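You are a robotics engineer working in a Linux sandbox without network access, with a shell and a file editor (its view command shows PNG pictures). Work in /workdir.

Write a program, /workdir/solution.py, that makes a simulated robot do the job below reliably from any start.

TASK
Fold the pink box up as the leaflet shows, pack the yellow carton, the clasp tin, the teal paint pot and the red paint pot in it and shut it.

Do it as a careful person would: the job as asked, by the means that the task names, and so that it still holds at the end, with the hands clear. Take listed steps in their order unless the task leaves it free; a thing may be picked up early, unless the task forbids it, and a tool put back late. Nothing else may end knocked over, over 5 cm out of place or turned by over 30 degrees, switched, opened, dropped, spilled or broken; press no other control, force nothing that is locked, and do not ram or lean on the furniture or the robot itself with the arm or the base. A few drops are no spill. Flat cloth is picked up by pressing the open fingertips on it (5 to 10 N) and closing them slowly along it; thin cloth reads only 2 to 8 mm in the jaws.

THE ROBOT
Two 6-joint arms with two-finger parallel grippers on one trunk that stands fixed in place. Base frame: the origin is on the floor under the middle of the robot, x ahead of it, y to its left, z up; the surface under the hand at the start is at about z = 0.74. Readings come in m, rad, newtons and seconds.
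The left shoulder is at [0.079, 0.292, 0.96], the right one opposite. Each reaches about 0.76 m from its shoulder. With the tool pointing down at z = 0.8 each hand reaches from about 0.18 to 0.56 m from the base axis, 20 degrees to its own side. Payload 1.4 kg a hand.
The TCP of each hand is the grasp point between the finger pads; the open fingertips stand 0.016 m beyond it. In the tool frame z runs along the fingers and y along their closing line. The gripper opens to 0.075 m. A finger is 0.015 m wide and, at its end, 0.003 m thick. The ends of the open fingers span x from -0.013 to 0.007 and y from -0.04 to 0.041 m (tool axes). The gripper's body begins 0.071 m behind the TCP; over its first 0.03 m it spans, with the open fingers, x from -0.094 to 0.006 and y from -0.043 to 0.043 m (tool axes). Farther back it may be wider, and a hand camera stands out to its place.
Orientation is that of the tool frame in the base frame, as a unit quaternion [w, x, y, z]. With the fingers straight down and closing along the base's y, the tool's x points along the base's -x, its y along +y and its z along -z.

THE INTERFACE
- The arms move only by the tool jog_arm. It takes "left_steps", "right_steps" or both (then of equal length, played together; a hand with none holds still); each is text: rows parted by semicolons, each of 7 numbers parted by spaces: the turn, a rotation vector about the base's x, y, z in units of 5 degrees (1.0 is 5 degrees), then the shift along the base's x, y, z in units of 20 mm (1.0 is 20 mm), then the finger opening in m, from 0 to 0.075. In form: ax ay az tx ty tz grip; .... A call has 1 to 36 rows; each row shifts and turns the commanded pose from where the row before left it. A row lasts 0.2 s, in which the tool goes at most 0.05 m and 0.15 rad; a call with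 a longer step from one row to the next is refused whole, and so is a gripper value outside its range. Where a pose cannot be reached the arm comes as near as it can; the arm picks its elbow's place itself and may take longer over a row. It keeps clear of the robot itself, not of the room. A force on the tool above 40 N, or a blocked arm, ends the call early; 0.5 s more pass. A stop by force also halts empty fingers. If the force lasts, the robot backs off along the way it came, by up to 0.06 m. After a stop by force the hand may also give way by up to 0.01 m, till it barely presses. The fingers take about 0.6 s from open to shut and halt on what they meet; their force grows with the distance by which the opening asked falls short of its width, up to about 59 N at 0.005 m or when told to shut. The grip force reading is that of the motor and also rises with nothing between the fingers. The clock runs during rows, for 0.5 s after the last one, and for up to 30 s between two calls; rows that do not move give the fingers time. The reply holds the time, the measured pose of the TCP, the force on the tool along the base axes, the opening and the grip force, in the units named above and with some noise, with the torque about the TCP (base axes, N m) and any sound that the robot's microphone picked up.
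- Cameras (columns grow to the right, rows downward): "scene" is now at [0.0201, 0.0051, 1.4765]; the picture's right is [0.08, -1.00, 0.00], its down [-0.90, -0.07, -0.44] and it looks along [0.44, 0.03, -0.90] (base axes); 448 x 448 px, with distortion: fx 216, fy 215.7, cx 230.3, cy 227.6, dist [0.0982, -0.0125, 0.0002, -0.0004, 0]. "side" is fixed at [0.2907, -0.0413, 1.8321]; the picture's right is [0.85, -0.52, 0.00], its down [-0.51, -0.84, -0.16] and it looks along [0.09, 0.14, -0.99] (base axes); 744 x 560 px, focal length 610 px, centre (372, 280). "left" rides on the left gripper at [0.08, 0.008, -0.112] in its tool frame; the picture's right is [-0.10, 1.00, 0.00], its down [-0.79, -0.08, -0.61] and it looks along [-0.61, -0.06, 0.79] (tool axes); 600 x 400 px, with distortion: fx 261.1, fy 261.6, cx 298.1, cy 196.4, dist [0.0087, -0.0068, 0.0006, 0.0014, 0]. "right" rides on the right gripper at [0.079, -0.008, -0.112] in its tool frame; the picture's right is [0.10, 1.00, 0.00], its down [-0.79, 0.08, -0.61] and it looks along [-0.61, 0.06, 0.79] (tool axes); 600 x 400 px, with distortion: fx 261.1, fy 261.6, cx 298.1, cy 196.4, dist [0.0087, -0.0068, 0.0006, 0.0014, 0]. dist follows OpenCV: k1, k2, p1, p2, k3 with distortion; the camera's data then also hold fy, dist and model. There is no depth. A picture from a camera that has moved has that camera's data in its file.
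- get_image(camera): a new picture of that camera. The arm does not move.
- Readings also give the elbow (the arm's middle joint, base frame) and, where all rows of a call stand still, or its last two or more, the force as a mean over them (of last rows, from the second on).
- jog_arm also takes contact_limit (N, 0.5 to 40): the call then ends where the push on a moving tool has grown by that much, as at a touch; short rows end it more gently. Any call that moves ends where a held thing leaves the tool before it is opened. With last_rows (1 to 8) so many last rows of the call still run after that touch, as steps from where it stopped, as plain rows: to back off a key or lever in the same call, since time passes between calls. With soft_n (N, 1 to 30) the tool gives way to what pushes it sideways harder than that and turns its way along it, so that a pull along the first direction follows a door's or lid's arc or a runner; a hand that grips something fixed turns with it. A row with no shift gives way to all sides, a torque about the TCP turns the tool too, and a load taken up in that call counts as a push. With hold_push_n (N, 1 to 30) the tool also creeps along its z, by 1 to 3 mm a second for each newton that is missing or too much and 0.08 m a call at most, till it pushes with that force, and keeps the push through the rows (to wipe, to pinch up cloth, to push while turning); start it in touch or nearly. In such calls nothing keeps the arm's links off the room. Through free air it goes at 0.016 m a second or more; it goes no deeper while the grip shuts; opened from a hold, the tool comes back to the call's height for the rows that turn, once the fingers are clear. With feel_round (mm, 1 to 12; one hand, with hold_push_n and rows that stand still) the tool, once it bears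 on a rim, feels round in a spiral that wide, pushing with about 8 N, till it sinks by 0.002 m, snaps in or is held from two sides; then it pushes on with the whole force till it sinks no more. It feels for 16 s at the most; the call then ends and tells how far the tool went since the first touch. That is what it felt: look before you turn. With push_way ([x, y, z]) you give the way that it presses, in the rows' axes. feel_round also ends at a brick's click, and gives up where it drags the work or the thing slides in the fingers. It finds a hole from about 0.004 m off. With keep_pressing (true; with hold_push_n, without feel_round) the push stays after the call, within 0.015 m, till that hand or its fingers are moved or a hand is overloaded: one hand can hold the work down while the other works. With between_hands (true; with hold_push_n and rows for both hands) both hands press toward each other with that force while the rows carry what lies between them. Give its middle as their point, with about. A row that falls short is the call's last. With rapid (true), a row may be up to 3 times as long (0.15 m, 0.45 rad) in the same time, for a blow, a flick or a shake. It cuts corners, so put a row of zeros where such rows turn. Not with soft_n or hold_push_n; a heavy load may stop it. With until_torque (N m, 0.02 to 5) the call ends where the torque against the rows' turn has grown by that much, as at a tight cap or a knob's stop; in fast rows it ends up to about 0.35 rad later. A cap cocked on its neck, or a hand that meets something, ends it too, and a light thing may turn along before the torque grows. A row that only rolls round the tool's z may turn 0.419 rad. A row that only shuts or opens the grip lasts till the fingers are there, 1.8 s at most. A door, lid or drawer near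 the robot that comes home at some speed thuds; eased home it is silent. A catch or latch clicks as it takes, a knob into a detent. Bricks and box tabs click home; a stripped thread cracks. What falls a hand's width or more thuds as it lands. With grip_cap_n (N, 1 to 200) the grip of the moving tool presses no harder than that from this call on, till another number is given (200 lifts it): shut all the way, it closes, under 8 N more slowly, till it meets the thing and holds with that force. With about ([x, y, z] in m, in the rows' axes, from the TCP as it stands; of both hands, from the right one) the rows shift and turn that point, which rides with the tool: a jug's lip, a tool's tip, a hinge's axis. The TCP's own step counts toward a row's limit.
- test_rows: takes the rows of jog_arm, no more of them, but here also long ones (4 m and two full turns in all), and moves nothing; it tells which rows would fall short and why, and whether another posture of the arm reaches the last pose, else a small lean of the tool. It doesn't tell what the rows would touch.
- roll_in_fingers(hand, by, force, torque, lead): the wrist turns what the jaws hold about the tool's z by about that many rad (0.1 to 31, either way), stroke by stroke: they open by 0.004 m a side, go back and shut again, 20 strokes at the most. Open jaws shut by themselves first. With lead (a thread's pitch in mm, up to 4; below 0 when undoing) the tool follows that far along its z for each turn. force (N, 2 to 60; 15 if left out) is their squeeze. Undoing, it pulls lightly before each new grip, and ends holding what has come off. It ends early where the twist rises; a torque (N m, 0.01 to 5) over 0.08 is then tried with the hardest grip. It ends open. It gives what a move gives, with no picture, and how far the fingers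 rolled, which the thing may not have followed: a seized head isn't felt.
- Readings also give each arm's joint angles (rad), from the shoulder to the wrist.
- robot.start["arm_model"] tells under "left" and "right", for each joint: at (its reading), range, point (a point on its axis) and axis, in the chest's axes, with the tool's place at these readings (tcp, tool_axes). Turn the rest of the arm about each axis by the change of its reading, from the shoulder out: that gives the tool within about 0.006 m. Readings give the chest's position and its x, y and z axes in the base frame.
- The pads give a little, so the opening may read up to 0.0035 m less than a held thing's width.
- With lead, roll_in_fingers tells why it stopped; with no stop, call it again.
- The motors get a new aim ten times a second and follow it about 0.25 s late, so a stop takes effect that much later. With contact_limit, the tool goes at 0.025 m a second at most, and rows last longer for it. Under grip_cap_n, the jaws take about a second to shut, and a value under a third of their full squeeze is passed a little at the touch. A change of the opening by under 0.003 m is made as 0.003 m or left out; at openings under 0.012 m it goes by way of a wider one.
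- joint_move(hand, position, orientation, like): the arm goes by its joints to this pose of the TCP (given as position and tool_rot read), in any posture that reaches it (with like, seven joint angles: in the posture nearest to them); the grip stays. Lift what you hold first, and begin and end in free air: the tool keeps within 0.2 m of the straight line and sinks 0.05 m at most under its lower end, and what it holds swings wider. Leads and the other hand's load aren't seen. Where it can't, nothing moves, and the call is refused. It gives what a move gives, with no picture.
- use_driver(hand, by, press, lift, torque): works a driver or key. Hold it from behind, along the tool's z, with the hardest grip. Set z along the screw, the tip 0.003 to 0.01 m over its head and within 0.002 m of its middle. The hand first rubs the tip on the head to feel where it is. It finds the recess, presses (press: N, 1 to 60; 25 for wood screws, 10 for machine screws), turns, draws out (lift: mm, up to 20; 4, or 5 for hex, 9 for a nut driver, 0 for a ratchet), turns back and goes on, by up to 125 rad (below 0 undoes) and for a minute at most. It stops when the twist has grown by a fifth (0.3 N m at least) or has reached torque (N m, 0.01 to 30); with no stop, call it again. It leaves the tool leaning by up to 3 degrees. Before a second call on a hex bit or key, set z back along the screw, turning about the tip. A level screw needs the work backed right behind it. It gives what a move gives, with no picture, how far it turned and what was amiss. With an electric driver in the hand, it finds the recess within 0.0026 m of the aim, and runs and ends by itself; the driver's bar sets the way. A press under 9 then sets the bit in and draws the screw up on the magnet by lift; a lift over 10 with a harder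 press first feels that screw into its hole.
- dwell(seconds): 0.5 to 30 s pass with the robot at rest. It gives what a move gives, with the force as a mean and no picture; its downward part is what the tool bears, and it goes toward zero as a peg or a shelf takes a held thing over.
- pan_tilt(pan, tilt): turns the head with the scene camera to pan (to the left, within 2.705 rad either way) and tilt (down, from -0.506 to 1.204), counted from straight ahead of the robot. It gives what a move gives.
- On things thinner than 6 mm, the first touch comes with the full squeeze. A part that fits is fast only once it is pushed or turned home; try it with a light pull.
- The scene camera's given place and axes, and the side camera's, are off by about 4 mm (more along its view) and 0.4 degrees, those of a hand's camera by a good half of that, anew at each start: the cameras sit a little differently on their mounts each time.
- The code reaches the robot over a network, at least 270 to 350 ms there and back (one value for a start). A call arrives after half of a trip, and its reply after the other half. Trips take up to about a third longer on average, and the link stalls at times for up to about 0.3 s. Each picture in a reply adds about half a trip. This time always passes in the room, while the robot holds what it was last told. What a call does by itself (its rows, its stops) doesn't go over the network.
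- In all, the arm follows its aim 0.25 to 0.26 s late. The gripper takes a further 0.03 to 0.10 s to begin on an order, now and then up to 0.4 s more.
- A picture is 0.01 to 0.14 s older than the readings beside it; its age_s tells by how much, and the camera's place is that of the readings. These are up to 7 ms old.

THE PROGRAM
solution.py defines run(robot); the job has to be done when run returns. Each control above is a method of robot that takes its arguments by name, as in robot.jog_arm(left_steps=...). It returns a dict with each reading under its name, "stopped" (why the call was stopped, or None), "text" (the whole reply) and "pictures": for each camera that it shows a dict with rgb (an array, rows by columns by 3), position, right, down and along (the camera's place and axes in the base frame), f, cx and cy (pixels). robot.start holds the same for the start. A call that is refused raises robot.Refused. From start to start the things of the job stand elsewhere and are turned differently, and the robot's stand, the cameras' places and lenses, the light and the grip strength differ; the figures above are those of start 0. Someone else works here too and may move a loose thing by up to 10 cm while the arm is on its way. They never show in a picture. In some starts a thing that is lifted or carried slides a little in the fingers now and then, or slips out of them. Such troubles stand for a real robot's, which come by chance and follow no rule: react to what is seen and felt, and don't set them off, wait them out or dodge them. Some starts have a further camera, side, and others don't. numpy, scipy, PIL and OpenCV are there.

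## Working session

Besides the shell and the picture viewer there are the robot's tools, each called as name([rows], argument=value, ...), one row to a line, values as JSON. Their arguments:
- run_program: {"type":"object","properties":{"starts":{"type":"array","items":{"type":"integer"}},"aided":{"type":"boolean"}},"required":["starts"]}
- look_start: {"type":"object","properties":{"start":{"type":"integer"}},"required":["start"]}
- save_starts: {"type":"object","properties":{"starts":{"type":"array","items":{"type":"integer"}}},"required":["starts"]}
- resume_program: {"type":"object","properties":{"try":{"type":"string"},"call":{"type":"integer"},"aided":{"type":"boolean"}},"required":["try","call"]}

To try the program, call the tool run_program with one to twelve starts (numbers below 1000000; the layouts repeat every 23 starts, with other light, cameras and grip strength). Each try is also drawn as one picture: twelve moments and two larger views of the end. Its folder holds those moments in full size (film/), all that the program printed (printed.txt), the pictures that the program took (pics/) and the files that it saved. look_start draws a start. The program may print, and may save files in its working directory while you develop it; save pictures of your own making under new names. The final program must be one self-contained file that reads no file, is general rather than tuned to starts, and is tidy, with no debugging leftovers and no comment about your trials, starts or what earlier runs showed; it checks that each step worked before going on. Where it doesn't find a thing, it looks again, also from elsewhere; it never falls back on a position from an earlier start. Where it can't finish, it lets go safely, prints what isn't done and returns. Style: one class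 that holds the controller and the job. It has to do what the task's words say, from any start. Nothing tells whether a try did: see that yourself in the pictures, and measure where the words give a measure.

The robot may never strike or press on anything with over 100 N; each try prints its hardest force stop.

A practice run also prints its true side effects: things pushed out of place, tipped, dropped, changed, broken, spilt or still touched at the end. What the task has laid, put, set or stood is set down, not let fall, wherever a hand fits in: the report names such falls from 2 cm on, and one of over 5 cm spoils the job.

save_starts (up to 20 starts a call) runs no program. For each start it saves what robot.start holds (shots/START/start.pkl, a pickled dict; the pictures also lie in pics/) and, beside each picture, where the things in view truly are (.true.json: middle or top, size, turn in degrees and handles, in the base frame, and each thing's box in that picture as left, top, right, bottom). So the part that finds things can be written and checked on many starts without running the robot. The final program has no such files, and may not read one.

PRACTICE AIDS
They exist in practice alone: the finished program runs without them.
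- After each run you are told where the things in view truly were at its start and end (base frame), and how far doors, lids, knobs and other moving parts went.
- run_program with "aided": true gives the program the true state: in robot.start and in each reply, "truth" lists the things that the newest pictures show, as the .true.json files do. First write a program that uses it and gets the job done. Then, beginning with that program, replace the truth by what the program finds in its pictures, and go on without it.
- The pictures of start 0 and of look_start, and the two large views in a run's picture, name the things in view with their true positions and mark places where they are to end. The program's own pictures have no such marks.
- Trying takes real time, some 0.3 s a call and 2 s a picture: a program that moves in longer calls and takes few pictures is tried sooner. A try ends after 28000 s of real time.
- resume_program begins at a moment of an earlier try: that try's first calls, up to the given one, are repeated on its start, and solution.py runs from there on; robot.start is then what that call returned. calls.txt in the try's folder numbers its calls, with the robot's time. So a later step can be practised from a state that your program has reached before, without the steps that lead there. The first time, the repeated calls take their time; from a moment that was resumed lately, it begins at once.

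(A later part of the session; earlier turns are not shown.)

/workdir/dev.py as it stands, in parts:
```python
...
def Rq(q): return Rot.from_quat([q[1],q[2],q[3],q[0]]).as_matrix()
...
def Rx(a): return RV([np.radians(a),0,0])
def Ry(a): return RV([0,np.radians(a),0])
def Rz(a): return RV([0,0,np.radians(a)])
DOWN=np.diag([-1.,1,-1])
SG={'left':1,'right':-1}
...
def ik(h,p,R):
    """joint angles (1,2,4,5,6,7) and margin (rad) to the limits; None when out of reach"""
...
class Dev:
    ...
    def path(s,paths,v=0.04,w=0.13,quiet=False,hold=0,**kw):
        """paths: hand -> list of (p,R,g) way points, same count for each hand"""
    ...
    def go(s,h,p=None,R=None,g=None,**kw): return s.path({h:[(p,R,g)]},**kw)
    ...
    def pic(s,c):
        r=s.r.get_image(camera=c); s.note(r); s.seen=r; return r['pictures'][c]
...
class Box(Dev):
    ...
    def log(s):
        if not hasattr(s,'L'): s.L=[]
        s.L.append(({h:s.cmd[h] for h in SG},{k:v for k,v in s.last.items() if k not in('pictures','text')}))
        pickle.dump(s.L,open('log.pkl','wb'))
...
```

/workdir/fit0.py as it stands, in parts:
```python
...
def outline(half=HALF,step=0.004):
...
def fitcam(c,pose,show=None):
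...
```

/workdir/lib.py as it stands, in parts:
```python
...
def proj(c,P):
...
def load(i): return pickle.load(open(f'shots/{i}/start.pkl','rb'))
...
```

```bash
cd /workdir && cat lib.py fit0.py; python3 - <<'EOF'
import sys; sys.path.insert(0,'/workdir')
from dev import *
for p in [(0.28,0.25,1.0),(0.25,0.28,0.98),(0.3,0.3,0.98)]:
    for a in (0,20,40): print(p,a,ik('left',p,Ry(-a)@DOWN))
EOF
```

```text
import json,glob,pickle,numpy as np,cv2
from PIL import Image
def proj(c,P):
    P=np.asarray(P,float).reshape(-1,3)
    d=P-np.array(c['position'])
    x=d@np.array(c['right']);y=d@np.array(c['down']);z=d@np.array(c['along'])
    x=x/z;y=y/z
    if c.get('dist') is not None:
        k1,k2,p1,p2,k3=c['dist'];r=x*x+y*y
        f=1+k1*r+k2*r*r+k3*r**3
        x,y=x*f+2*p1*x*y+p2*(r+2*x*x),y*f+p1*(r+2*y*y)+2*p2*x*y
    return np.stack([c['f']*x+c['cx'],c.get('fy',c['f'])*y+c['cy']],1)
def ortho(c,z=0.741,x0=0.1,x1=0.95,y0=-0.55,y1=0.55,res=0.002):
    xs=np.arange(x1,x0,-res);ys=np.arange(y1,y0,-res)
    X,Y=np.meshgrid(xs,ys,indexing='ij')
    uv=proj(c,np.stack([X,Y,np.full_like(X,z)],-1)).reshape(X.shape+(2,)).astype(np.float32)
    return cv2.remap(c['rgb'],uv[...,0],uv[...,1],cv2.INTER_CUBIC)
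def load(i): return pickle.load(open(f'shots/{i}/start.pkl','rb'))
def truth(i):
    T={}
    for f in glob.glob(f'shots/{i}/pics/*.true.json'):
        for t in json.load(open(f))['things']: T[t['name']]=t
    return T
def cam(path):
    c=json.load(open(path[:-4]+'.json')); c['rgb']=np.array(Image.open(path).convert('RGB')); return c
from lib import *; from dev import *
HALF=[(0,-167),(31,-167),(31.5,-170),(64,-170),(64.5,-167),(81.5,-167),(84,-123.4),(84,-118),(89.5,-118),(89.5,-127),(120,-127),(130,-106),(130,-69),(132,-68),(132,68),(130,69),(130,101),(120,121.5),(89.5,121.5),(84,121.5),(84,124),(94,127.5),(104,138),(119.5,165),(119.5,229),(83,244),(83,251),(77,251),(66,288),(0,288)]
def outline(half=HALF,step=0.004):
    h=np.array(half)/1e3; poly=np.vstack([h,h[::-1][1:-1]*[-1,1]])
    P=[];N=[];I=[]
    for k,(a,b) in enumerate(zip(poly,np.roll(poly,-1,0))):
        L=np.linalg.norm(b-a)
        if L<0.012: continue
        n=int((L-0.004)/step)+1; t=(b-a)/L
        for s in np.linspace(0.003,L-0.003,n): P.append(a+t*s);N.append([t[1],-t[0]]);I.append(min(k,len(poly)-1-k))
    return np.array(P),np.array(N),np.array(I),poly
def pinkness(rgb):
    f=cv2.GaussianBlur(rgb.astype(np.float32),(0,0),0.7)
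    return (f[...,0]-f[...,1]), f.sum(2)/3
def moved(c,x):
    R=RV(x[3:]); c2=dict(c); c2['position']=np.array(c['position'])+x[:3]
    for k in('right','down','along'): c2[k]=R@np.array(c[k])
    return c2
def fitcam(c,pose,show=None):
    P,N,I,poly=outline(); R=Rz(pose[2])[:2,:2]
    P3=np.c_[P@R.T+pose[:2],np.full(len(P),0.7425)]; N3=np.c_[N@R.T,np.zeros(len(P))]
    pk,lum=pinkness(c['rgb']); x=np.zeros(6)
    back=((np.array(c['position'])-P3)*N3).sum(1)>0
    P3[back,2]=0.7405
    for rad in (30,30,20,12,8,5,4,3,3):
        c2=moved(c,x); uv=proj(c2,P3); t=proj(c2,P3+np.cross([0,0,1],N3)*1e-3)-uv; n=np.c_[t[:,1],-t[:,0]]; n/=np.linalg.norm(n,axis=1)[:,None]
        n*=np.sign(((proj(c2,P3+N3*1e-3)-uv)*n).sum(1))[:,None]
        s=np.arange(-rad-3,rad+3.01,0.5); Q=(uv[:,None]+n[:,None]*s[None,:,None]).astype(np.float32)
        a=cv2.remap(pk,Q[...,0],Q[...,1],cv2.INTER_LINEAR,borderValue=np.nan); l=cv2.remap(lum,Q[...,0],Q[...,1],cv2.INTER_LINEAR)
        g=np.nan_to_num(a[:,2:-10+0]*0+a[:,4:-8]-a[:,8:-4])*(l[:,12:]>70)
        k=np.clip(g.argmax(1),1,g.shape[1]-2); r=np.arange(len(k)); g0=g[r,k]
        off=s[6:-6][k]+0.5*0.5*(g[r,k+1]-g[r,k-1])/np.maximum(2*g0-g[r,k+1]-g[r,k-1],1e-3).clip(1e-3)
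        ok=(g0>12)&(((P3-c2['position'])@c2['along'])>0.03)&(np.abs(off)<rad+1)
        J=np.stack([((proj(moved(c,x+e*1e-4),P3)-uv)*n).sum(1)/1e-4 for e in np.eye(6)],1)
        dx=np.zeros(6); pr=np.diag(1/np.array([.015]*3+[.07]*3)**2)*(rad**2/4)
        for _ in range(6):
            w=ok/(1+((off-J@dx)/(rad/4))**2)
            dx=np.linalg.solve((J.T*w)@J+pr,(J.T*w)@off-pr@x)
        x=x+dx
    res=off-J@dx
    if show is not None:
        im=c['rgb'].copy()
        for u,o in zip(proj(moved(c,x),P3),ok):
            if abs(u).max()<2000: cv2.circle(im,tuple(int(v) for v in u),1,(0,200,0) if o else (0,0,255),-1)
        show.append(im)
    scale=np.abs(((proj(c2,P3+N3*1e-3)-uv)*n).sum(1))
    return x,ok.sum(),np.sqrt(np.median(res[ok]**2)),(I[ok],(res/scale)[ok],scale[ok])
if __name__=='__main__':
    log=pickle.load(open('runs/004_start1/log.pkl','rb')); show=[];E=[]
    for cn,c,r in log[3:]:
        x,n,e,er=fitcam(c,np.array([0.461,0.035,-91.45]),show)
        p=np.array(r[cn+'_position']); R=Rq(r[cn+'_tool_rot'])
        dt=x[:3]+(RV(x[3:])-np.eye(3))@(p-c['position'])
        print(cn,p,n,round(e,2),'cam',np.round(x[:3]*1e3,1),'tcp',np.round(dt*1e3,1),'rot',np.round(np.degrees(x[3:]),1),'tool',np.round(np.degrees(R.T@x[3:]),1),np.array(r[cn+'_joint angles']).round(2))
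        if e<0.5: E.append(np.c_[er])
    E=np.vstack(E)
    for i in np.unique(E[:,0]).astype(int):
        m=(E[:,0]==i)&(E[:,2]>0.7)
        if m.any(): print(HALF[i],HALF[i+1],m.sum(),np.median(E[m,1]).round(2))
    Image.fromarray(np.vstack([np.hstack(show[i:i+3]) for i in (0,3,6)])).save('v/a.png')
(0.28, 0.25, 1.0) 0 (array([ 0.1872, -0.0114,  1.7577,  1.3954,  1.5708,  0.1872]), np.float64(0.1406390580806709))
(0.28, 0.25, 1.0) 20 (array([ 0.2398, -0.3258,  2.0137,  1.1139,  1.6521,  0.2259]), np.float64(0.42208945094293293))
(0.28, 0.25, 1.0) 40 (array([ 0.3283, -0.6485,  2.2873,  0.8315,  1.7795,  0.2552]), np.float64(0.70447551964451))
(0.25, 0.28, 0.98) 0 (array([ 0.0853, -0.1421,  1.9572,  1.3265,  1.5708,  0.0853]), np.float64(0.20949513202746073))
(0.25, 0.28, 0.98) 20 (array([ 0.1141, -0.4738,  2.1815,  1.0869,  1.6098,  0.1073]), np.float64(0.4491301067190263))
(0.25, 0.28, 0.98) 40 (array([ 0.1696, -0.8305,  2.4232,  0.8579,  1.6795,  0.1304]), np.float64(0.6308403343726208))
(0.3, 0.3, 0.98) 0 (array([-0.    ,  0.0446,  1.7799,  1.317 ,  1.5708,  0.    ]), np.float64(0.21899960038246147))
(0.3, 0.3, 0.98) 20 (array([-0.    , -0.2801,  2.0627,  1.0099,  1.5708,  0.    ]), np.float64(0.5261108201115241))
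(0.3, 0.3, 0.98) 40 (array([-0.    , -0.6155,  2.3598,  0.6992,  1.5708,  0.    ]), np.float64(0.694212600061404))
```

```bash
cd /workdir && cat > solution.py <<'EOF'
import sys; sys.path.insert(0,'/workdir')
from dev import *
from lib import proj
from fit0 import outline
def run(robot):
    d=Dev(robot); rng=np.random.default_rng(1); log=[]
    b=d.T['pink box']; o=np.array(b['centre']); P=outline()[0]; P3=np.c_[P,0*P[:,0]]@Rz(b['yaw']).T+o
    park=lambda h:((0.25,0.28*SG[h],1.02),Ry(-20)@DOWN,0)
    d.path({h:[park(h)] for h in SG},quiet=True)
    robot.pan_tilt(pan=0,tilt=1.0)
    log.append(('scene',d.pic('scene'),None)); log.append(('side',d.pic('side'),None))
    for h in SG:
        c0=robot.start['pictures'][h]; p0,R0=np.array(robot.start[h+'_position']),Rq(robot.start[h+'_tool_rot'])
        poses=[]
        while len(poses)<22:
            p=np.array([rng.uniform(0.28,0.56),rng.uniform(-0.1,0.16)*SG[h],rng.uniform(0.81,0.92)])
            R=Rx(-SG[h]*rng.uniform(-10,45))@Ry(-rng.uniform(-10,40))@Rz(rng.choice([0,0,0,90,-90,45,-45]))@DOWN
            q,m=ik(h,p,R)
            cp=p+R@[0.1,0,-0.12]; W=p-R@[0.044,0,0.1663]
            if m<0.15 or cp[0]<0.2 or W[0]<0.24 or cp[2]<0.86 or abs(cp[1])>0.28: continue
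            T=R@R0.T; c=dict(c0,position=p+T@(c0['position']-p0),**{k:T@c0[k] for k in('right','down','along')})
            uv=proj(c,P3); ok=(uv[:,0]>0)&(uv[:,0]<600)&(uv[:,1]>0)&(uv[:,1]<300)&((P3-c['position'])@c['along']>0.05)
            if ok.mean()>0.45: poses.append((p,R,q))
        cur=ik(h,*park(h)[:2])[0]
        while poses:
            i=int(np.argmin([np.abs(x[2]-cur).sum() for x in poses])); p,R,cur=poses.pop(i)
            d.go(h,p,R,0,quiet=True,hold=1); c=d.pic(h)
            log.append((h,c,{k:v for k,v in d.seen.items() if k not in('pictures','text')}))
        d.go(h,d.cmd[h][0]*[1,1,0]+[0,0,0.97],quiet=True); d.go(h,*park(h),quiet=True)
    pickle.dump(log,open('cal.pkl','wb'))
EOF
```

```text
(no output)
```

run_program(starts=[1,0,2], aided=true)

```text
start 1: the program ran to its end; ended at 125 s after 96 calls; force stops 0; side effects: none; picture: runs/016_start1/film.png
truly, at the start (base frame, m): pink box middle [0.461, 0.035, 0.741], turned -91.0 degrees; yellow carton middle [0.366, -0.161, 0.753], turned -152.0 degrees; pink box inside top [0.462, 0.035, 0.743], turned -91.0 degrees; clasp tin middle [0.68, -0.177, 0.751], turned 92.0 degrees; teal paint pot middle [0.405, 0.264, 0.756], turned -136.0 degrees; red paint pot middle [0.564, 0.198, 0.756], turned 179.0 degrees; folded t-shirt middle [0.45, -0.513, 0.771], turned -89.0 degrees; folded t-shirt middle [0.441, -0.51, 0.75], turned -91.0 degrees; pink box left front ear middle [0.367, 0.146, 0.741], turned to -0.0 degrees (shut 90.0, open 0.0); pink box inner wall middle [0.315, 0.039, 0.741], turned to 0.0 degrees (shut 90.0, open 0.0); pink box wall top middle [0.341, 0.038, 0.741], turned to -0.0 degrees (shut 90.0, open 0.0); pink box front wall middle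 [0.367, 0.037, 0.741], turned to -0.0 degrees (shut 90.0, open 0.0); pink box left side middle [0.464, 0.144, 0.741], turned to 0.0 degrees (shut 90.0, open 0.0); pink box right front ear middle [0.361, -0.072, 0.741], turned to -0.0 degrees (shut 90.0, open 0.0); pink box left back ear middle [0.557, 0.141, 0.741], turned to 0.0 degrees (shut 90.0, open 0.0); green clay dish middle [0.34, 0.476, 0.751], turned -90.0 degrees
truly, at the end (base frame, m): pink box middle [0.461, 0.035, 0.741], turned -91.0 degrees; yellow carton middle [0.366, -0.161, 0.753], turned -152.0 degrees; pink box inside top [0.462, 0.035, 0.743], turned -91.0 degrees; clasp tin middle [0.68, -0.177, 0.751], turned 92.0 degrees; teal paint pot middle [0.405, 0.264, 0.756], turned -136.0 degrees; red paint pot middle [0.564, 0.198, 0.756], turned 179.0 degrees; pink box right front ear middle [0.361, -0.072, 0.741], turned to -0.0 degrees (shut 90.0, open 0.0); pink box inner wall middle [0.315, 0.039, 0.741], turned to 0.0 degrees (shut 90.0, open 0.0); pink box left front ear middle [0.367, 0.146, 0.741], turned to -0.0 degrees (shut 90.0, open 0.0); pink box wall top middle [0.341, 0.038, 0.741], turned to -0.0 degrees (shut 90.0, open 0.0); folded t-shirt middle [0.45, -0.513, 0.771], turned -89.0 degrees; pink box front wall middle [0.367, 0.037, 0.741], turned to -0.0 degrees (shut 90.0, open 0.0); folded t-shirt middle [0.441, -0.51, 0.75], turned -91.0 degrees; pink box right side middle [0.458, -0.074, 0.741], turned to 0.0 degrees (shut 90.0, open 0.0); pink box left side middle [0.464, 0.144, 0.741], turned to 0.0 degrees (shut 90.0, open 0.0); pink box right back ear middle [0.552, -0.076, 0.741], turned to 0.0 degrees (shut 90.0, open 0.0)
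truly, parts that move: pink box left front ear turns from 90 (shut) to 0 (open) degrees: -0 at the start, -0 to -0 on the way, -0 at the end; pink box inner wall turns from 90 (shut) to 0 (open) degrees: 0 at the start, 0 to 0 on the way, 0 at the end; pink box wall top turns from 90 (shut) to 0 (open) degrees: -0 at the start, -0 to -0 on the way, -0 at the end; pink box front wall turns from 90 (shut) to 0 (open) degrees: -0 at the start, -0 to -0 on the way, -0 at the end; pink box left side turns from 90 (shut) to 0 (open) degrees: 0 at the start, 0 to 0 on the way, 0 at the end; pink box right front ear turns from 90 (shut) to 0 (open) degrees: -0 at the start, -0 to -0 on the way, -0 at the end; pink box left back ear turns from 90 (shut) to 0 (open) degrees: 0 at the start, 0 to 0 on the way, 0 at the end; pink box back wall turns from 90 (shut) to 0 (open) degrees: -0 at the start, -0 to -0 on the way, -0 at the end
   >> ["left hand out of reach, approached as far as the arm can: row 4 (row 4: the arm can't take that pose from this posture; short by 0.002 m and 0.122 rad)"]
   >> ['left hand out of reach, approached as far as the arm can: row 20 (row 20: joint 6 at its end (1 is at the shoulder); short by 0.003 m and 0.052 rad)']
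   >> ['left hand out of reach, approached as far as the arm can: row 6 (row 6: joint 6 at its end (1 is at the shoulder); short by 0.011 m and 0.052 rad)']
   >> ['left hand out of reach, approached as far as the arm can: row 1 (row 1: joint 6 at its end (1 is at the shoulder); short by 0.03 m and 0.035 rad)']
!! unreachable left [0.5373 0.115  0.97  ] (None, np.float64(-0.08066500646205621))
   >> ["left hand out of reach, approached as far as the arm can: row 8 (row 8: the arm would meet the robot's body; short by 0.029 m and 0.122 rad)"]
!! unreachable right [0.4609 0.0275 0.97  ] (None, np.float64(-0.23886336955181608))
   >> ['right hand out of reach, approached as far as the arm can: row 2 (row 2: joint 4 at its end (1 is at the shoulder); short by 0.027 m and 0.0 rad)']

start 0: the program ran to its end; ended at 129 s after 96 calls; force stops 0; side effects: none; picture: runs/016_start0/film.png
truly, at the start (base frame, m): pink box middle [0.428, 0.017, 0.741], turned -59.0 degrees; yellow carton middle [0.317, -0.244, 0.753], turned -25.0 degrees; pink box inside top [0.429, 0.018, 0.743], turned -59.0 degrees; clasp tin middle [0.495, -0.202, 0.751], turned -50.0 degrees; teal paint pot middle [0.39, 0.206, 0.756], turned -142.0 degrees; red paint pot middle [0.271, 0.267, 0.756], turned 106.0 degrees; pink box left side middle [0.372, 0.111, 0.741], turned to 0.0 degrees (shut 90.0, open 0.0); pink box inner wall middle [0.303, -0.058, 0.741], turned to 0.0 degrees (shut 90.0, open 0.0); pink box wall top middle [0.325, -0.045, 0.741], turned to -0.0 degrees (shut 90.0, open 0.0); pink box front wall middle [0.347, -0.032, 0.741], turned to -0.0 degrees (shut 90.0, open 0.0); pink box right front ear middle [0.401, -0.126, 0.741], turned to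 -0.0 degrees (shut 90.0, open 0.0); pink box left back ear middle [0.453, 0.158, 0.741], turned to 0.0 degrees (shut 90.0, open 0.0); pink box left front ear middle [0.289, 0.061, 0.741], turned to -0.0 degrees (shut 90.0, open 0.0); pink box right side middle [0.484, -0.077, 0.741], turned to 0.0 degrees (shut 90.0, open 0.0); pink box back wall middle [0.509, 0.065, 0.741], turned to -0.0 degrees (shut 90.0, open 0.0); pink box left lid wing middle [0.537, 0.197, 0.741], turned to 0.0 degrees (shut 90.0, open 0.0)
truly, at the end (base frame, m): pink box middle [0.428, 0.017, 0.741], turned -59.0 degrees; yellow carton middle [0.317, -0.244, 0.753], turned -25.0 degrees; pink box inside top [0.429, 0.018, 0.743], turned -59.0 degrees; clasp tin middle [0.495, -0.202, 0.751], turned -50.0 degrees; teal paint pot middle [0.39, 0.206, 0.756], turned -142.0 degrees; red paint pot middle [0.271, 0.267, 0.756], turned 106.0 degrees; pink box right front ear middle [0.401, -0.126, 0.741], turned to -0.0 degrees (shut 90.0, open 0.0); pink box inner wall middle [0.303, -0.058, 0.741], turned to 0.0 degrees (shut 90.0, open 0.0); green clay dish middle [0.29, 0.426, 0.751], turned -90.0 degrees; pink box wall top middle [0.325, -0.045, 0.741], turned to -0.0 degrees (shut 90.0, open 0.0); pink box front wall middle [0.347, -0.032, 0.741], turned to -0.0 degrees (shut 90.0, open 0.0); pink box left side middle [0.372, 0.111, 0.741], turned to 0.0 degrees (shut 90.0, open 0.0); price tag middle [0.375, 0.47, 0.765], turned -90.0 degrees; stepped side panel middle [0.5, 0.432, 0.854], turned -90.0 degrees; pink box left front ear middle [0.289, 0.061, 0.741], turned to -0.0 degrees (shut 90.0, open 0.0); card holder middle [0.375, 0.47, 0.747], turned -90.0 degrees
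truly, parts that move: pink box left side turns from 90 (shut) to 0 (open) degrees: 0 at the start, 0 to 0 on the way, 0 at the end; pink box inner wall turns from 90 (shut) to 0 (open) degrees: 0 at the start, 0 to 0 on the way, 0 at the end; pink box wall top turns from 90 (shut) to 0 (open) degrees: -0 at the start, -0 to -0 on the way, -0 at the end; pink box front wall turns from 90 (shut) to 0 (open) degrees: -0 at the start, -0 to -0 on the way, -0 at the end; pink box right front ear turns from 90 (shut) to 0 (open) degrees: -0 at the start, -0 to -0 on the way, -0 at the end; pink box left back ear turns from 90 (shut) to 0 (open) degrees: 0 at the start, 0 to 0 on the way, 0 at the end; pink box left front ear turns from 90 (shut) to 0 (open) degrees: -0 at the start, -0 to -0 on the way, -0 at the end; pink box right side turns from 90 (shut) to 0 (open) degrees: 0 at the start, 0 to 0 on the way, 0 at the end
!! unreachable right [0.4609 0.0275 0.97  ] (None, np.float64(-0.23886336955181608))
   >> ['right hand out of reach, approached as far as the arm can: row 2 (row 2: joint 4 at its end (1 is at the shoulder); short by 0.028 m and 0.0 rad)']

start 2: the program ran to its end; ended at 133 s after 96 calls; force stops 0; side effects: none; picture: runs/016_start2/film.png
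truly, at the start (base frame, m): pink box middle [0.422, -0.108, 0.741], turned -71.0 degrees; yellow carton middle [0.358, -0.302, 0.753], turned 151.0 degrees; pink box inside top [0.423, -0.108, 0.743], turned -71.0 degrees; clasp tin middle [0.526, -0.367, 0.751], turned -172.0 degrees; teal paint pot middle [0.354, 0.064, 0.756], turned 128.0 degrees; red paint pot middle [0.516, 0.096, 0.756], turned -149.0 degrees; pink box right front ear middle [0.365, -0.242, 0.741], turned to -0.0 degrees (shut 90.0, open 0.0); pink box wall top middle [0.308, -0.147, 0.741], turned to -0.0 degrees (shut 90.0, open 0.0); pink box inner wall middle [0.284, -0.155, 0.741], turned to 0.0 degrees (shut 90.0, open 0.0); pink box front wall middle [0.332, -0.138, 0.741], turned to -0.0 degrees (shut 90.0, open 0.0); pink box right side middle [0.457, -0.211, 0.741], turned to 0.0 degrees (shut 90.0, open 0.0); pink box left front ear middle [0.295, -0.036, 0.741], turned to -0.0 degrees (shut 90.0, open 0.0); pink box left side middle [0.386, -0.005, 0.741], turned to 0.0 degrees (shut 90.0, open 0.0); pink box right back ear middle [0.545, -0.181, 0.741], turned to 0.0 degrees (shut 90.0, open 0.0); pink box left back ear middle [0.475, 0.025, 0.741], turned to 0.0 degrees (shut 90.0, open 0.0); pink box back wall middle [0.511, -0.078, 0.741], turned to -0.0 degrees (shut 90.0, open 0.0)
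truly, at the end (base frame, m): pink box middle [0.422, -0.108, 0.741], turned -71.0 degrees; yellow carton middle [0.358, -0.302, 0.753], turned 151.0 degrees; pink box inside top [0.423, -0.108, 0.743], turned -71.0 degrees; clasp tin middle [0.526, -0.367, 0.751], turned -172.0 degrees; teal paint pot middle [0.354, 0.064, 0.756], turned 128.0 degrees; red paint pot middle [0.516, 0.096, 0.756], turned -149.0 degrees; green clay dish middle [0.29, 0.326, 0.751], turned -90.0 degrees; price tag middle [0.375, 0.37, 0.765], turned -90.0 degrees; pink box right front ear middle [0.365, -0.242, 0.741], turned to -0.0 degrees (shut 90.0, open 0.0); pink clay dish middle [0.29, 0.414, 0.751], turned -90.0 degrees; pink box inner wall middle [0.284, -0.155, 0.741], turned to 0.0 degrees (shut 90.0, open 0.0); pink box wall top middle [0.308, -0.147, 0.741], turned to -0.0 degrees (shut 90.0, open 0.0); card holder middle [0.375, 0.37, 0.747], turned -90.0 degrees; stepped side panel middle [0.5, 0.332, 0.854], turned -90.0 degrees; pink box front wall middle [0.332, -0.138, 0.741], turned to -0.0 degrees (shut 90.0, open 0.0); stepped side panel middle [0.5, 0.408, 0.854], turned -90.0 degrees
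truly, parts that move: pink box right front ear turns from 90 (shut) to 0 (open) degrees: -0 at the start, -0 to -0 on the way, -0 at the end; pink box wall top turns from 90 (shut) to 0 (open) degrees: -0 at the start, -0 to -0 on the way, -0 at the end; pink box inner wall turns from 90 (shut) to 0 (open) degrees: 0 at the start, 0 to 0 on the way, 0 at the end; pink box front wall turns from 90 (shut) to 0 (open) degrees: -0 at the start, -0 to -0 on the way, -0 at the end; pink box right side turns from 90 (shut) to 0 (open) degrees: 0 at the start, 0 to 0 on the way, 0 at the end; pink box left front ear turns from 90 (shut) to 0 (open) degrees: -0 at the start, -0 to -0 on the way, -0 at the end; pink box left side turns from 90 (shut) to 0 (open) degrees: 0 at the start, 0 to 0 on the way, 0 at the end; pink box right back ear turns from 90 (shut) to 0 (open) degrees: 0 at the start, 0 to 0 on the way, 0 at the end
```

```bash
cd /workdir && cat > cal1.py <<'EOF'
from fit0 import *; from stiff import fk
POSE={1:[0.461,0.035,-91.45],0:[0.428,0.017,-59.0],2:[0.422,-0.108,-71.0]}
if __name__=='__main__':
  for st in POSE:
    log=pickle.load(open(f'runs/016_start{st}/cal.pkl','rb')); out=[];show=[]
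    for h,c,r in log[2:]:
        x,n,e,er=fitcam(c,np.array(POSE[st]),show)
        out.append((h,{k:v for k,v in c.items() if k!='rgb'},r,x,n,e))
    pickle.dump(out,open(f'v/cal{st}.pkl','wb'))
    print(st,[(n,round(e,2)) for *_,n,e in out])
    im=np.vstack([np.hstack([cv2.resize(s,(300,200)) for s in show[i:i+6]]) for i in range(0,42,6)]); Image.fromarray(im).save(f'v/cal{st}.png')
EOF
python3 cal1.py | sed 's/np.int64//g; s/np.float64//g; s/[()]//g'
```

```text
1 [248, 0.12, 265, 0.18, 180, 0.15, 202, 0.16, 183, 0.15, 197, 0.1, 228, 0.15, 174, 0.1, 191, 0.19, 237, 0.12, 215, 0.1, 173, 0.11, 158, 0.11, 158, 0.15, 147, 0.1, 202, 0.11, 173, 0.11, 171, 0.19, 187, 0.12, 76, 0.09, 62, 0.11, 64, 0.09, 201, 0.13, 197, 0.14, 181, 0.13, 136, 0.12, 146, 0.12, 170, 0.11, 226, 0.13, 207, 0.11, 261, 0.13, 159, 0.08, 167, 0.11, 242, 0.14, 198, 0.1, 195, 0.15, 242, 0.12, 317, 0.13, 171, 0.09, 203, 0.09, 202, 0.11, 195, 0.11, 205, 0.12, 183, 0.11]
0 [128, 0.18, 243, 0.13, 275, 0.14, 242, 0.17, 206, 0.2, 124, 0.24, 215, 0.18, 167, 0.12, 160, 0.08, 148, 0.16, 151, 0.15, 53, 0.15, 148, 0.19, 207, 0.11, 160, 0.1, 141, 0.14, 155, 0.12, 143, 0.1, 147, 0.12, 166, 0.15, 146, 0.11, 61, 0.14, 192, 0.16, 172, 0.12, 157, 0.14, 144, 0.16, 177, 0.13, 126, 0.14, 212, 0.11, 224, 0.12, 211, 0.1, 260, 0.09, 172, 0.09, 182, 0.14, 168, 0.16, 167, 0.11, 235, 0.2, 203, 0.14, 191, 0.17, 202, 0.11, 172, 0.12, 206, 0.08, 221, 0.1, 205, 0.15]
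2 [135, 0.12, 106, 0.42, 113, 0.17, 86, 0.15, 163, 0.13, 163, 0.14, 180, 0.14, 164, 0.11, 91, 0.11, 147, 0.11, 208, 0.13, 124, 0.15, 128, 0.16, 136, 0.11, 134, 0.17, 132, 0.16, 194, 0.12, 144, 0.18, 139, 0.17, 121, 0.14, 124, 0.17, 123, 0.15, 181, 0.12, 158, 0.11, 168, 0.15, 159, 0.14, 180, 0.15, 150, 0.11, 180, 0.13, 196, 0.11, 189, 0.15, 195, 0.13, 167, 0.13, 227, 0.13, 140, 0.17, 183, 0.12, 191, 0.13, 197, 0.14, 211, 0.12, 143, 0.13, 247, 0.13, 177, 0.15, 128, 0.11, 170, 0.14]
```

View /workdir/v/cal0.png

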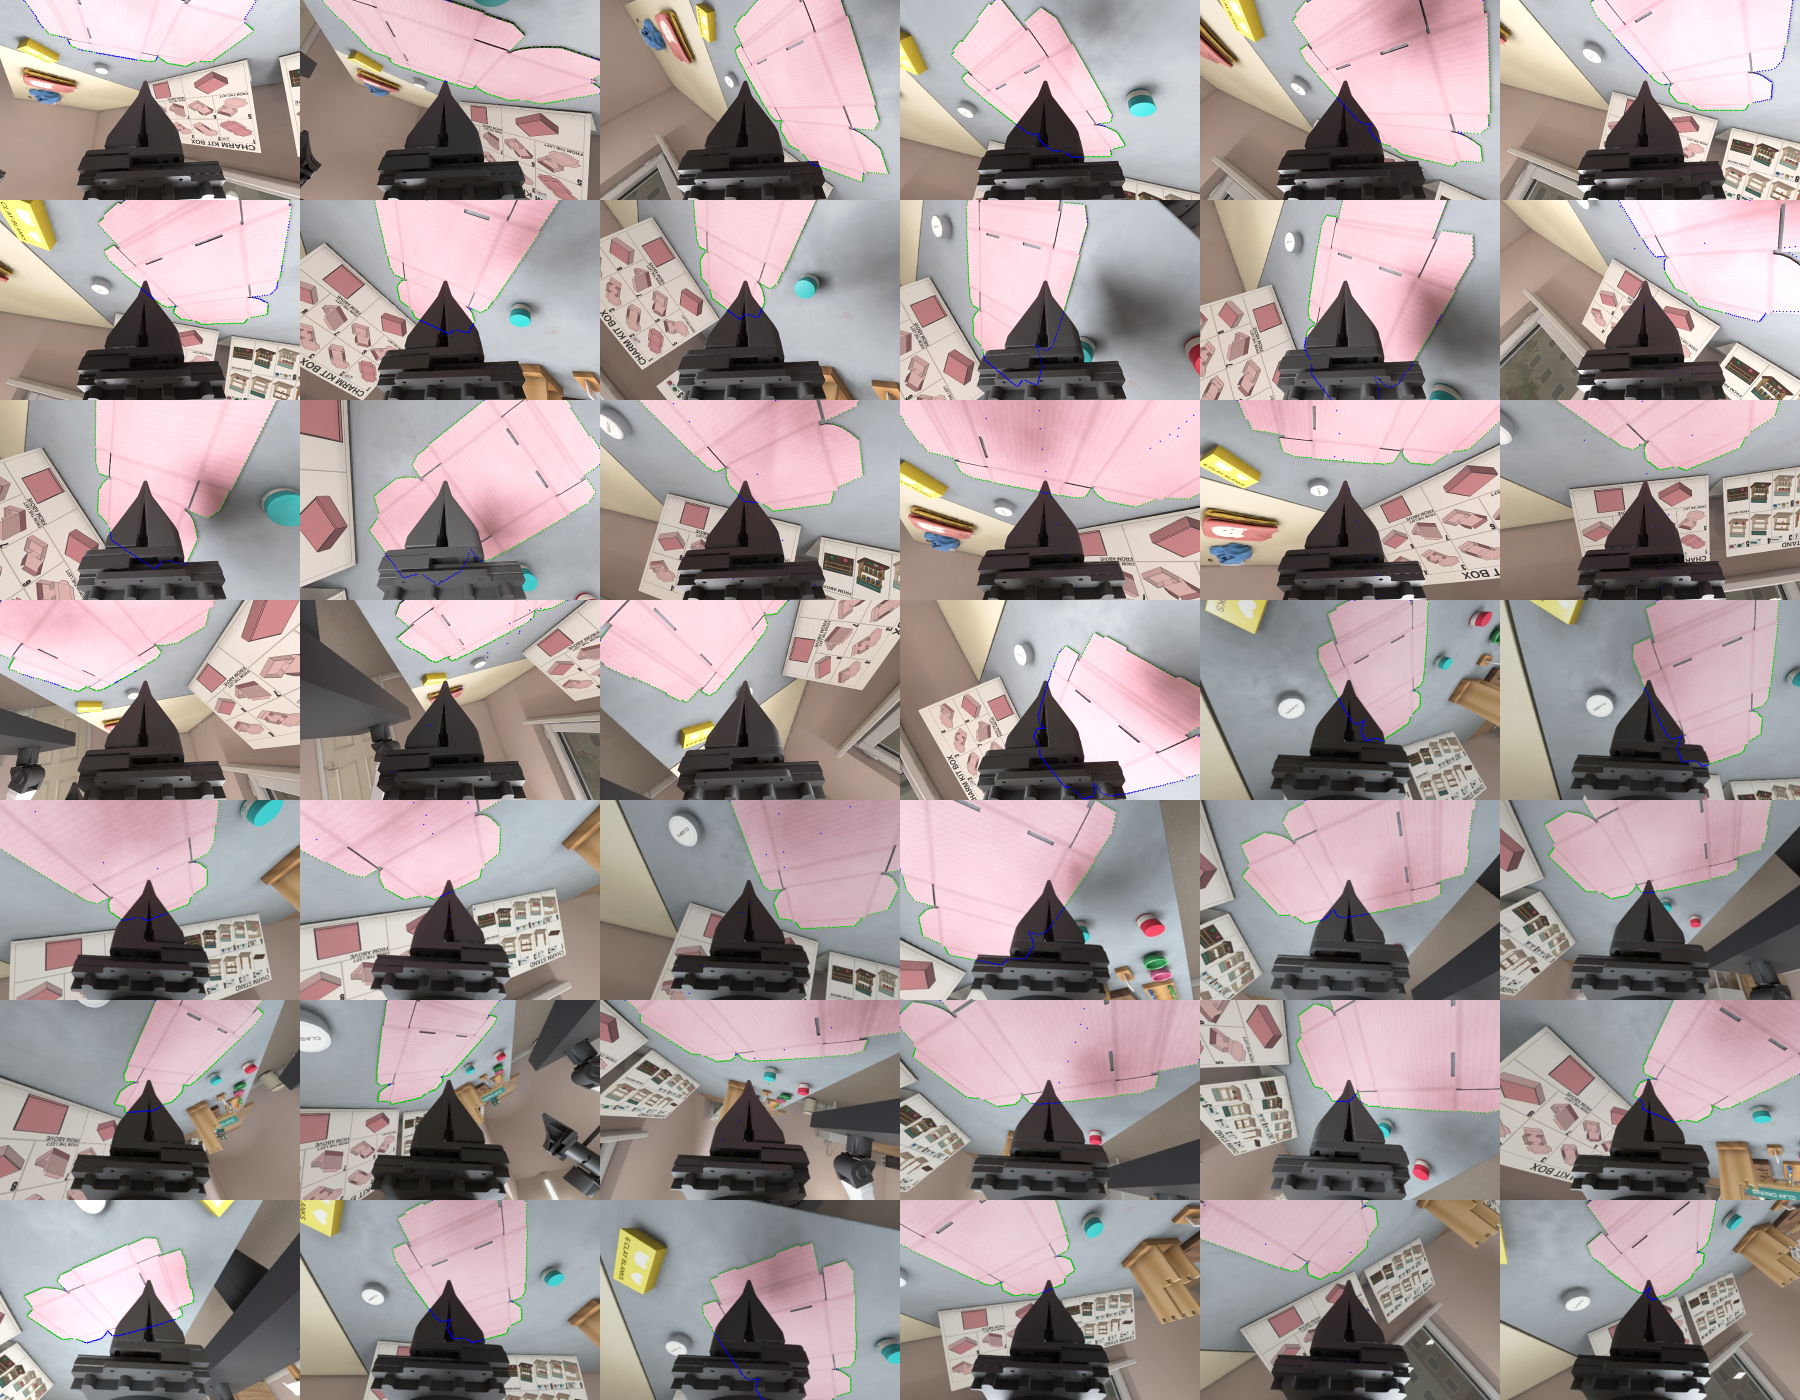

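```bash
cd /workdir && cat > cal2.py <<'EOF'
from cal1 import *
from scipy.optimize import least_squares
np.set_printoptions(precision=1,suppress=True,linewidth=200)
for st in POSE:
    out=pickle.load(open(f'v/cal{st}.pkl','rb'))
    for h in SG:
        D=[]
        for hh,c,r,x,n,e in out:
            if hh!=h or n<130 or e>0.3: continue
            p=np.array(r[h+'_position']); R=Rq(r[h+'_tool_rot']); q=np.array(r[h+'_joint angles'])[[0,1,3,4,5,6]]
            J=fk(h,q)[2]; dt=x[:3]+(RV(x[3:])-np.eye(3))@(p-c['position'])
            D.append((q,np.linalg.solve(J,np.r_[dt,x[3:]]),dt,x[3:]))
        if st==1:
          for q,dq,dt,dr in D: print(h[0],np.round(np.degrees(q)).astype(int),'dq',np.degrees(dq),'dt',dt*1e3)
        print(st,h,len(D),'mean',np.degrees(np.mean([d[1] for d in D],0)),'sd',np.degrees(np.std([d[1] for d in D],0)),'dt sd',np.std([d[2] for d in D],0)*1e3)
EOF
python3 cal2.py
```

```text
Traceback (most recent call last):
  File "/workdir/cal2.py", line 10, in <module>
    p=np.array(r[h+'_position']); R=Rq(r[h+'_tool_rot']); q=np.array(r[h+'_joint angles'])[[0,1,3,4,5,6]]
               ~^^^^^^^^^^^^^^^
KeyError: 'left_position'
```

```bash
cd /workdir && python3 - <<'EOF'
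import pickle
log=pickle.load(open('runs/016_start1/cal.pkl','rb'))
print({k:(v if k!='truth' else 0) for k,v in log[2][2].items()}); print({k:v for k,v in log[2][1].items() if k!='rgb'}); print({k:v for k,v in log[30][1].items() if k!='rgb'})
import lib
s=lib.load(1); print({k:v for k,v in s['pictures']['left'].items() if k!='rgb'})
EOF
```

```text
{'stopped': None, 'taken': '', 'truth': 0}
{'position': array([0.331 , 0.2525, 0.9651]), 'right': array([ 0.732 ,  0.6713, -0.1167]), 'down': array([ 0.3028, -0.167 ,  0.9383]), 'along': array([ 0.6104, -0.7222, -0.3255]), 'f': 261.1, 'cx': 298.1, 'cy': 196.4, 'fy': 261.6, 'dist': array([ 0.0087, -0.0068,  0.0006,  0.0014,  0.    ]), 'model': 'radial', 'age_s': 0.027}
{'position': array([ 0.2683, -0.0648,  1.0027]), 'right': array([-0.0948,  0.9925,  0.0783]), 'down': array([0.7413, 0.0179, 0.6709]), 'along': array([ 0.6644,  0.1217, -0.7375]), 'f': 261.1, 'cx': 298.1, 'cy': 196.4, 'fy': 261.6, 'dist': array([ 0.0087, -0.0068,  0.0006,  0.0014,  0.    ]), 'model': 'radial', 'age_s': 0.025}
{'position': array([0.2031, 0.1855, 1.1355]), 'right': array([ 0.1018,  0.9948, -0.0042]), 'down': array([ 0.7866, -0.0779,  0.6124]), 'along': array([ 0.609 , -0.0657, -0.7905]), 'f': 261.1, 'cx': 298.1, 'cy': 196.4, 'fy': 261.6, 'dist': array([ 0.0087, -0.0068,  0.0006,  0.0014,  0.    ]), 'model': 'radial', 'age_s': 0.013}
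```

```bash
cd /workdir && cat > cal2.py <<'EOF'
from cal1 import *
from scipy.optimize import least_squares
np.set_printoptions(precision=1,suppress=True,linewidth=200)
def camR(c): return Rot.from_matrix(np.column_stack([c['right'],c['down'],c['along']])).as_matrix()
def data(st,h):
    s=load(st); c0=s['pictures'][h]; R0=Rq(s[h+'_tool_rot']); M=R0.T@camR(c0); m=R0.T@(c0['position']-np.array(s[h+'_position']))
    D=[]
    for hh,c,r,x,n,e in pickle.load(open(f'v/cal{st}.pkl','rb')):
        if hh!=h or n<130 or e>0.3: continue
        R=camR(c)@M.T; p=c['position']-R@m; q=ik(h,p,R)[0]
        J=fk(h,q)[2]; dt=x[:3]+(RV(x[3:])-np.eye(3))@(p-c['position'])
        D.append((q,J,dt,x[3:],p,R))
    return D,M,m
if __name__=='__main__':
  for st in POSE:
    for h in SG:
        D,M,m=data(st,h); dq=np.array([np.linalg.solve(J,np.r_[dt,dr]) for q,J,dt,dr,p,R in D])
        if st==1:
          for d,e in zip(D,dq): print(h[0],np.round(np.degrees(d[0])).astype(int),'dq',np.degrees(e),'dt',d[2]*1e3)
        print(st,h,len(D),m*1e3,'mean',np.degrees(dq.mean(0)),'sd',np.degrees(dq.std(0)),'dt sd',np.std([d[2] for d in D],0)*1e3)
EOF
python3 cal2.py
```

```text
l [ 15  12 109  33  68 -20] dq [-0.3 -3.   2.9 -1.7  0.4  0.5] dt [-4.7  4.5  4.9]
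l [  9  31 107  27  50 -28] dq [-0.5 -2.6  3.3 -2.1  0.2 -0.2] dt [-4.7  5.1  3.5]
l [ 20  20 111  34  49  24] dq [ 0.  -2.8  2.9 -2.   0.8  0.7] dt [-4.6  2.9  3.1]
l [ 31  22 114  36  81  32] dq [ 0.7 -2.8  3.  -2.5  0.8  1.5] dt [-4.1 -1.   3.3]
l [ 35  29 110  19  76  40] dq [ 0.6 -2.7  3.3 -2.5  1.1  1.2] dt [-5.   1.1  4.8]
l [38 25 99 32 91 41] dq [ 0.8 -2.2  2.6 -2.   1.   1.4] dt [-4.4 -1.2  4.2]
l [ 49  29  99  33 100  49] dq [ 1.4 -2.   2.6 -2.1  1.2  1.7] dt [-7.2 -3.4  3.3]
l [ 17  32 102  11  65  33] dq [ 0.1 -2.7  3.7 -2.7  0.6  0.7] dt [-5.7  2.2  5.5]
l [ 19  33 118   8  50  73] dq [-0.  -2.7  3.1 -2.4  0.8  0.8] dt [-4.   2.8  5.8]
l [ 11  28 123  23  55  58] dq [-0.  -2.6  2.7 -2.1  0.4  0.7] dt [-3.3  1.5  4.6]
l [  7  12 124  22  65  61] dq [ 0.2 -2.9  2.4 -1.4  0.3  0.7] dt [-4.6 -0.   6.6]
l [10 47 83 43 57 57] dq [-0.1 -2.7  3.4 -2.7  0.6  0.8] dt [-1.8  2.1  5.1]
l [13 45 68 38 66 25] dq [-0.1 -3.2  5.2 -3.7  0.5  0.7] dt [-4.5  2.4  3.7]
l [20 54 55 57 79 22] dq [ 0.3 -3.4  5.4 -3.8  0.5  0.9] dt [-3.  -0.9  4.1]
l [ 30  60  52  60  76 -14] dq [ 0.3 -4.   6.9 -4.7  1.   1.1] dt [-3.2  1.3  2.6]
l [42 50 52 64 94 -3] dq [ 0.7 -3.4  5.7 -4.   0.8  1.2] dt [-5.4 -1.7  2.1]
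l [ 38  58  44  60 113  32] dq [ 1.  -3.5  6.4 -4.2  0.8  1.4] dt [-6.  -5.5  2.6]
l [ 33  70  19  78 104  48] dq [  0.8 -14.9  29.4 -16.1   0.5   1.3] dt [-3.6 -5.7  3.3]
l [ 68  38 105  -5 143  37] dq [ 1.3 -0.5  2.1 -2.4  1.4  1.2] dt [-8.4 -0.9 -0.1]
1 left 19 [  79.8    7.1 -111.8] mean [ 0.4 -3.4  5.1 -3.4  0.7  1. ] sd [0.5 2.8 5.9 3.1 0.3 0.4] dt sd [1.5 2.9 1.5]
r [13 34 86 61 67 11] dq [-0.7  0.5 -1.7  2.2 -1.2 -1.9] dt [ 0.7 -2.6  5.6]
r [20 46 71 70 82 19] dq [-0.4  0.9 -2.4  2.5 -1.1 -1.7] dt [ 0.7 -0.8  5.1]
r [20 48 58 63 95 19] dq [-0.3  0.9 -1.5  1.9 -1.5 -1.8] dt [-3.  -0.8 -0.3]
r [ 30  59  40  75 102  29] dq [-0.5  1.6 -2.8  2.4 -1.4 -1.9] dt [-2.  -2.3 -1.3]
r [37 62 43 46 87 41] dq [-0.6  1.4 -2.4  2.7 -0.9 -2.2] dt [-0.7 -6.9 -4.5]
r [37 49 70 39 87 41] dq [-0.8  0.9 -1.3  2.3 -1.  -2.2] dt [-0.8 -7.5 -3.2]
r [36 29 86 59 88 37] dq [-0.3  0.6 -0.8  1.6 -1.  -1.7] dt [-3.3 -2.6 -0. ]
r [ 30  36  77  47  96 -15] dq [-0.4  0.1  0.1  1.1 -1.5 -2. ] dt [-4.  -3.  -3.1]
r [ 37  25 104  33  91  -7] dq [-0.7  0.   0.3  1.1 -1.2 -2.3] dt [-3.4 -6.3 -2.3]
r [ 43  43  80  39  84 -45] dq [-1.1  0.3 -0.5  2.2 -1.1 -2.6] dt [ 0.5 -9.5 -2.2]
r [ 54  39  80  35 115 -41] dq [-0.7  0.3  0.4  1.1 -1.2 -2.5] dt [ 0.1 -7.3 -7.2]
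r [ 30  29  85  66  87 -60] dq [-0.7 -0.1 -0.1  1.4 -1.2 -1.9] dt [-2.9 -3.6  1. ]
r [ 38  51  45  72  84 -51] dq [-0.7  1.2 -2.   2.7 -1.  -2.3] dt [-0.6 -5.4 -1.5]
r [ 42  60  36  77  94 -48] dq [-0.7  0.8 -1.1  2.1 -1.2 -2.1] dt [-1.2 -6.  -2.4]
r [ 13  52  52  71  63 -32] dq [-0.9  0.3 -0.8  1.8 -1.6 -2.1] dt [-1.7 -4.8  2.3]
r [ 10  20 106  46  47 -32] dq [-1.   0.1 -0.5  2.1 -1.7 -2.5] dt [-2.4 -3.2  3.2]
r [ 33  22 111   9  64 -42] dq [-1.   0.  -0.1  2.2 -1.4 -2.7] dt [-2.  -7.6 -2.9]
r [ 28  16 118  -2  73  47] dq [-0.5  0.1 -0.3  1.9 -1.4 -2.4] dt [-4.2 -3.9 -3.9]
r [ 17   4 135   7  67  31] dq [-0.7 -0.2 -0.2  1.8 -1.5 -2.1] dt [-4.6 -3.1  0.1]
r [ 17   2 153 -21  79  32] dq [-1.  -0.  -0.3  1.6 -1.8 -2.4] dt [-3.3 -3.4 -2.1]
r [ 53  22  97  28 101  54] dq [-0.4  0.6 -0.1  1.3 -0.9 -2.6] dt [-2.5 -5.8 -7.3]
r [35 60 34 79 92 80] dq [-0.6  3.3 -6.3  4.6 -0.8 -1.9] dt [-0.  -4.  -0.7]
1 right 22 [  78.6   -8.5 -111.6] mean [-0.7  0.6 -1.1  2.  -1.3 -2.2] sd [0.2 0.8 1.5 0.7 0.3 0.3] dt sd [1.6 2.3 3.3]
0 left 18 [  78.9    7.7 -112.1] mean [ 1.2 -5.3  9.  -9.9  1.2  2.7] sd [0.7 2.3 4.9 3.1 0.4 0.6] dt sd [3.4 5.7 2.9]
0 right 21 [  78.9   -6.3 -111.7] mean [-0.6  1.1 -1.8  2.  -1.1 -4.8] sd [0.2 0.7 1.4 0.8 0.3 0.2] dt sd [1.3 1.6 2.2]
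2 left 13 [  80.     7.7 -112.1] mean [ 1.3 -3.5  5.6 -5.9  2.5  2.4] sd [0.4 1.4 2.9 1.7 0.3 0.4] dt sd [1.8 3.7 2.7]
2 right 21 [  80.    -8.9 -111.3] mean [ 1.5 -2.1  3.5 -4.2  1.7 -0.9] sd [0.2 0.9 2.  1.2 0.4 0.2] dt sd [1.3 1.9 3.5]
```

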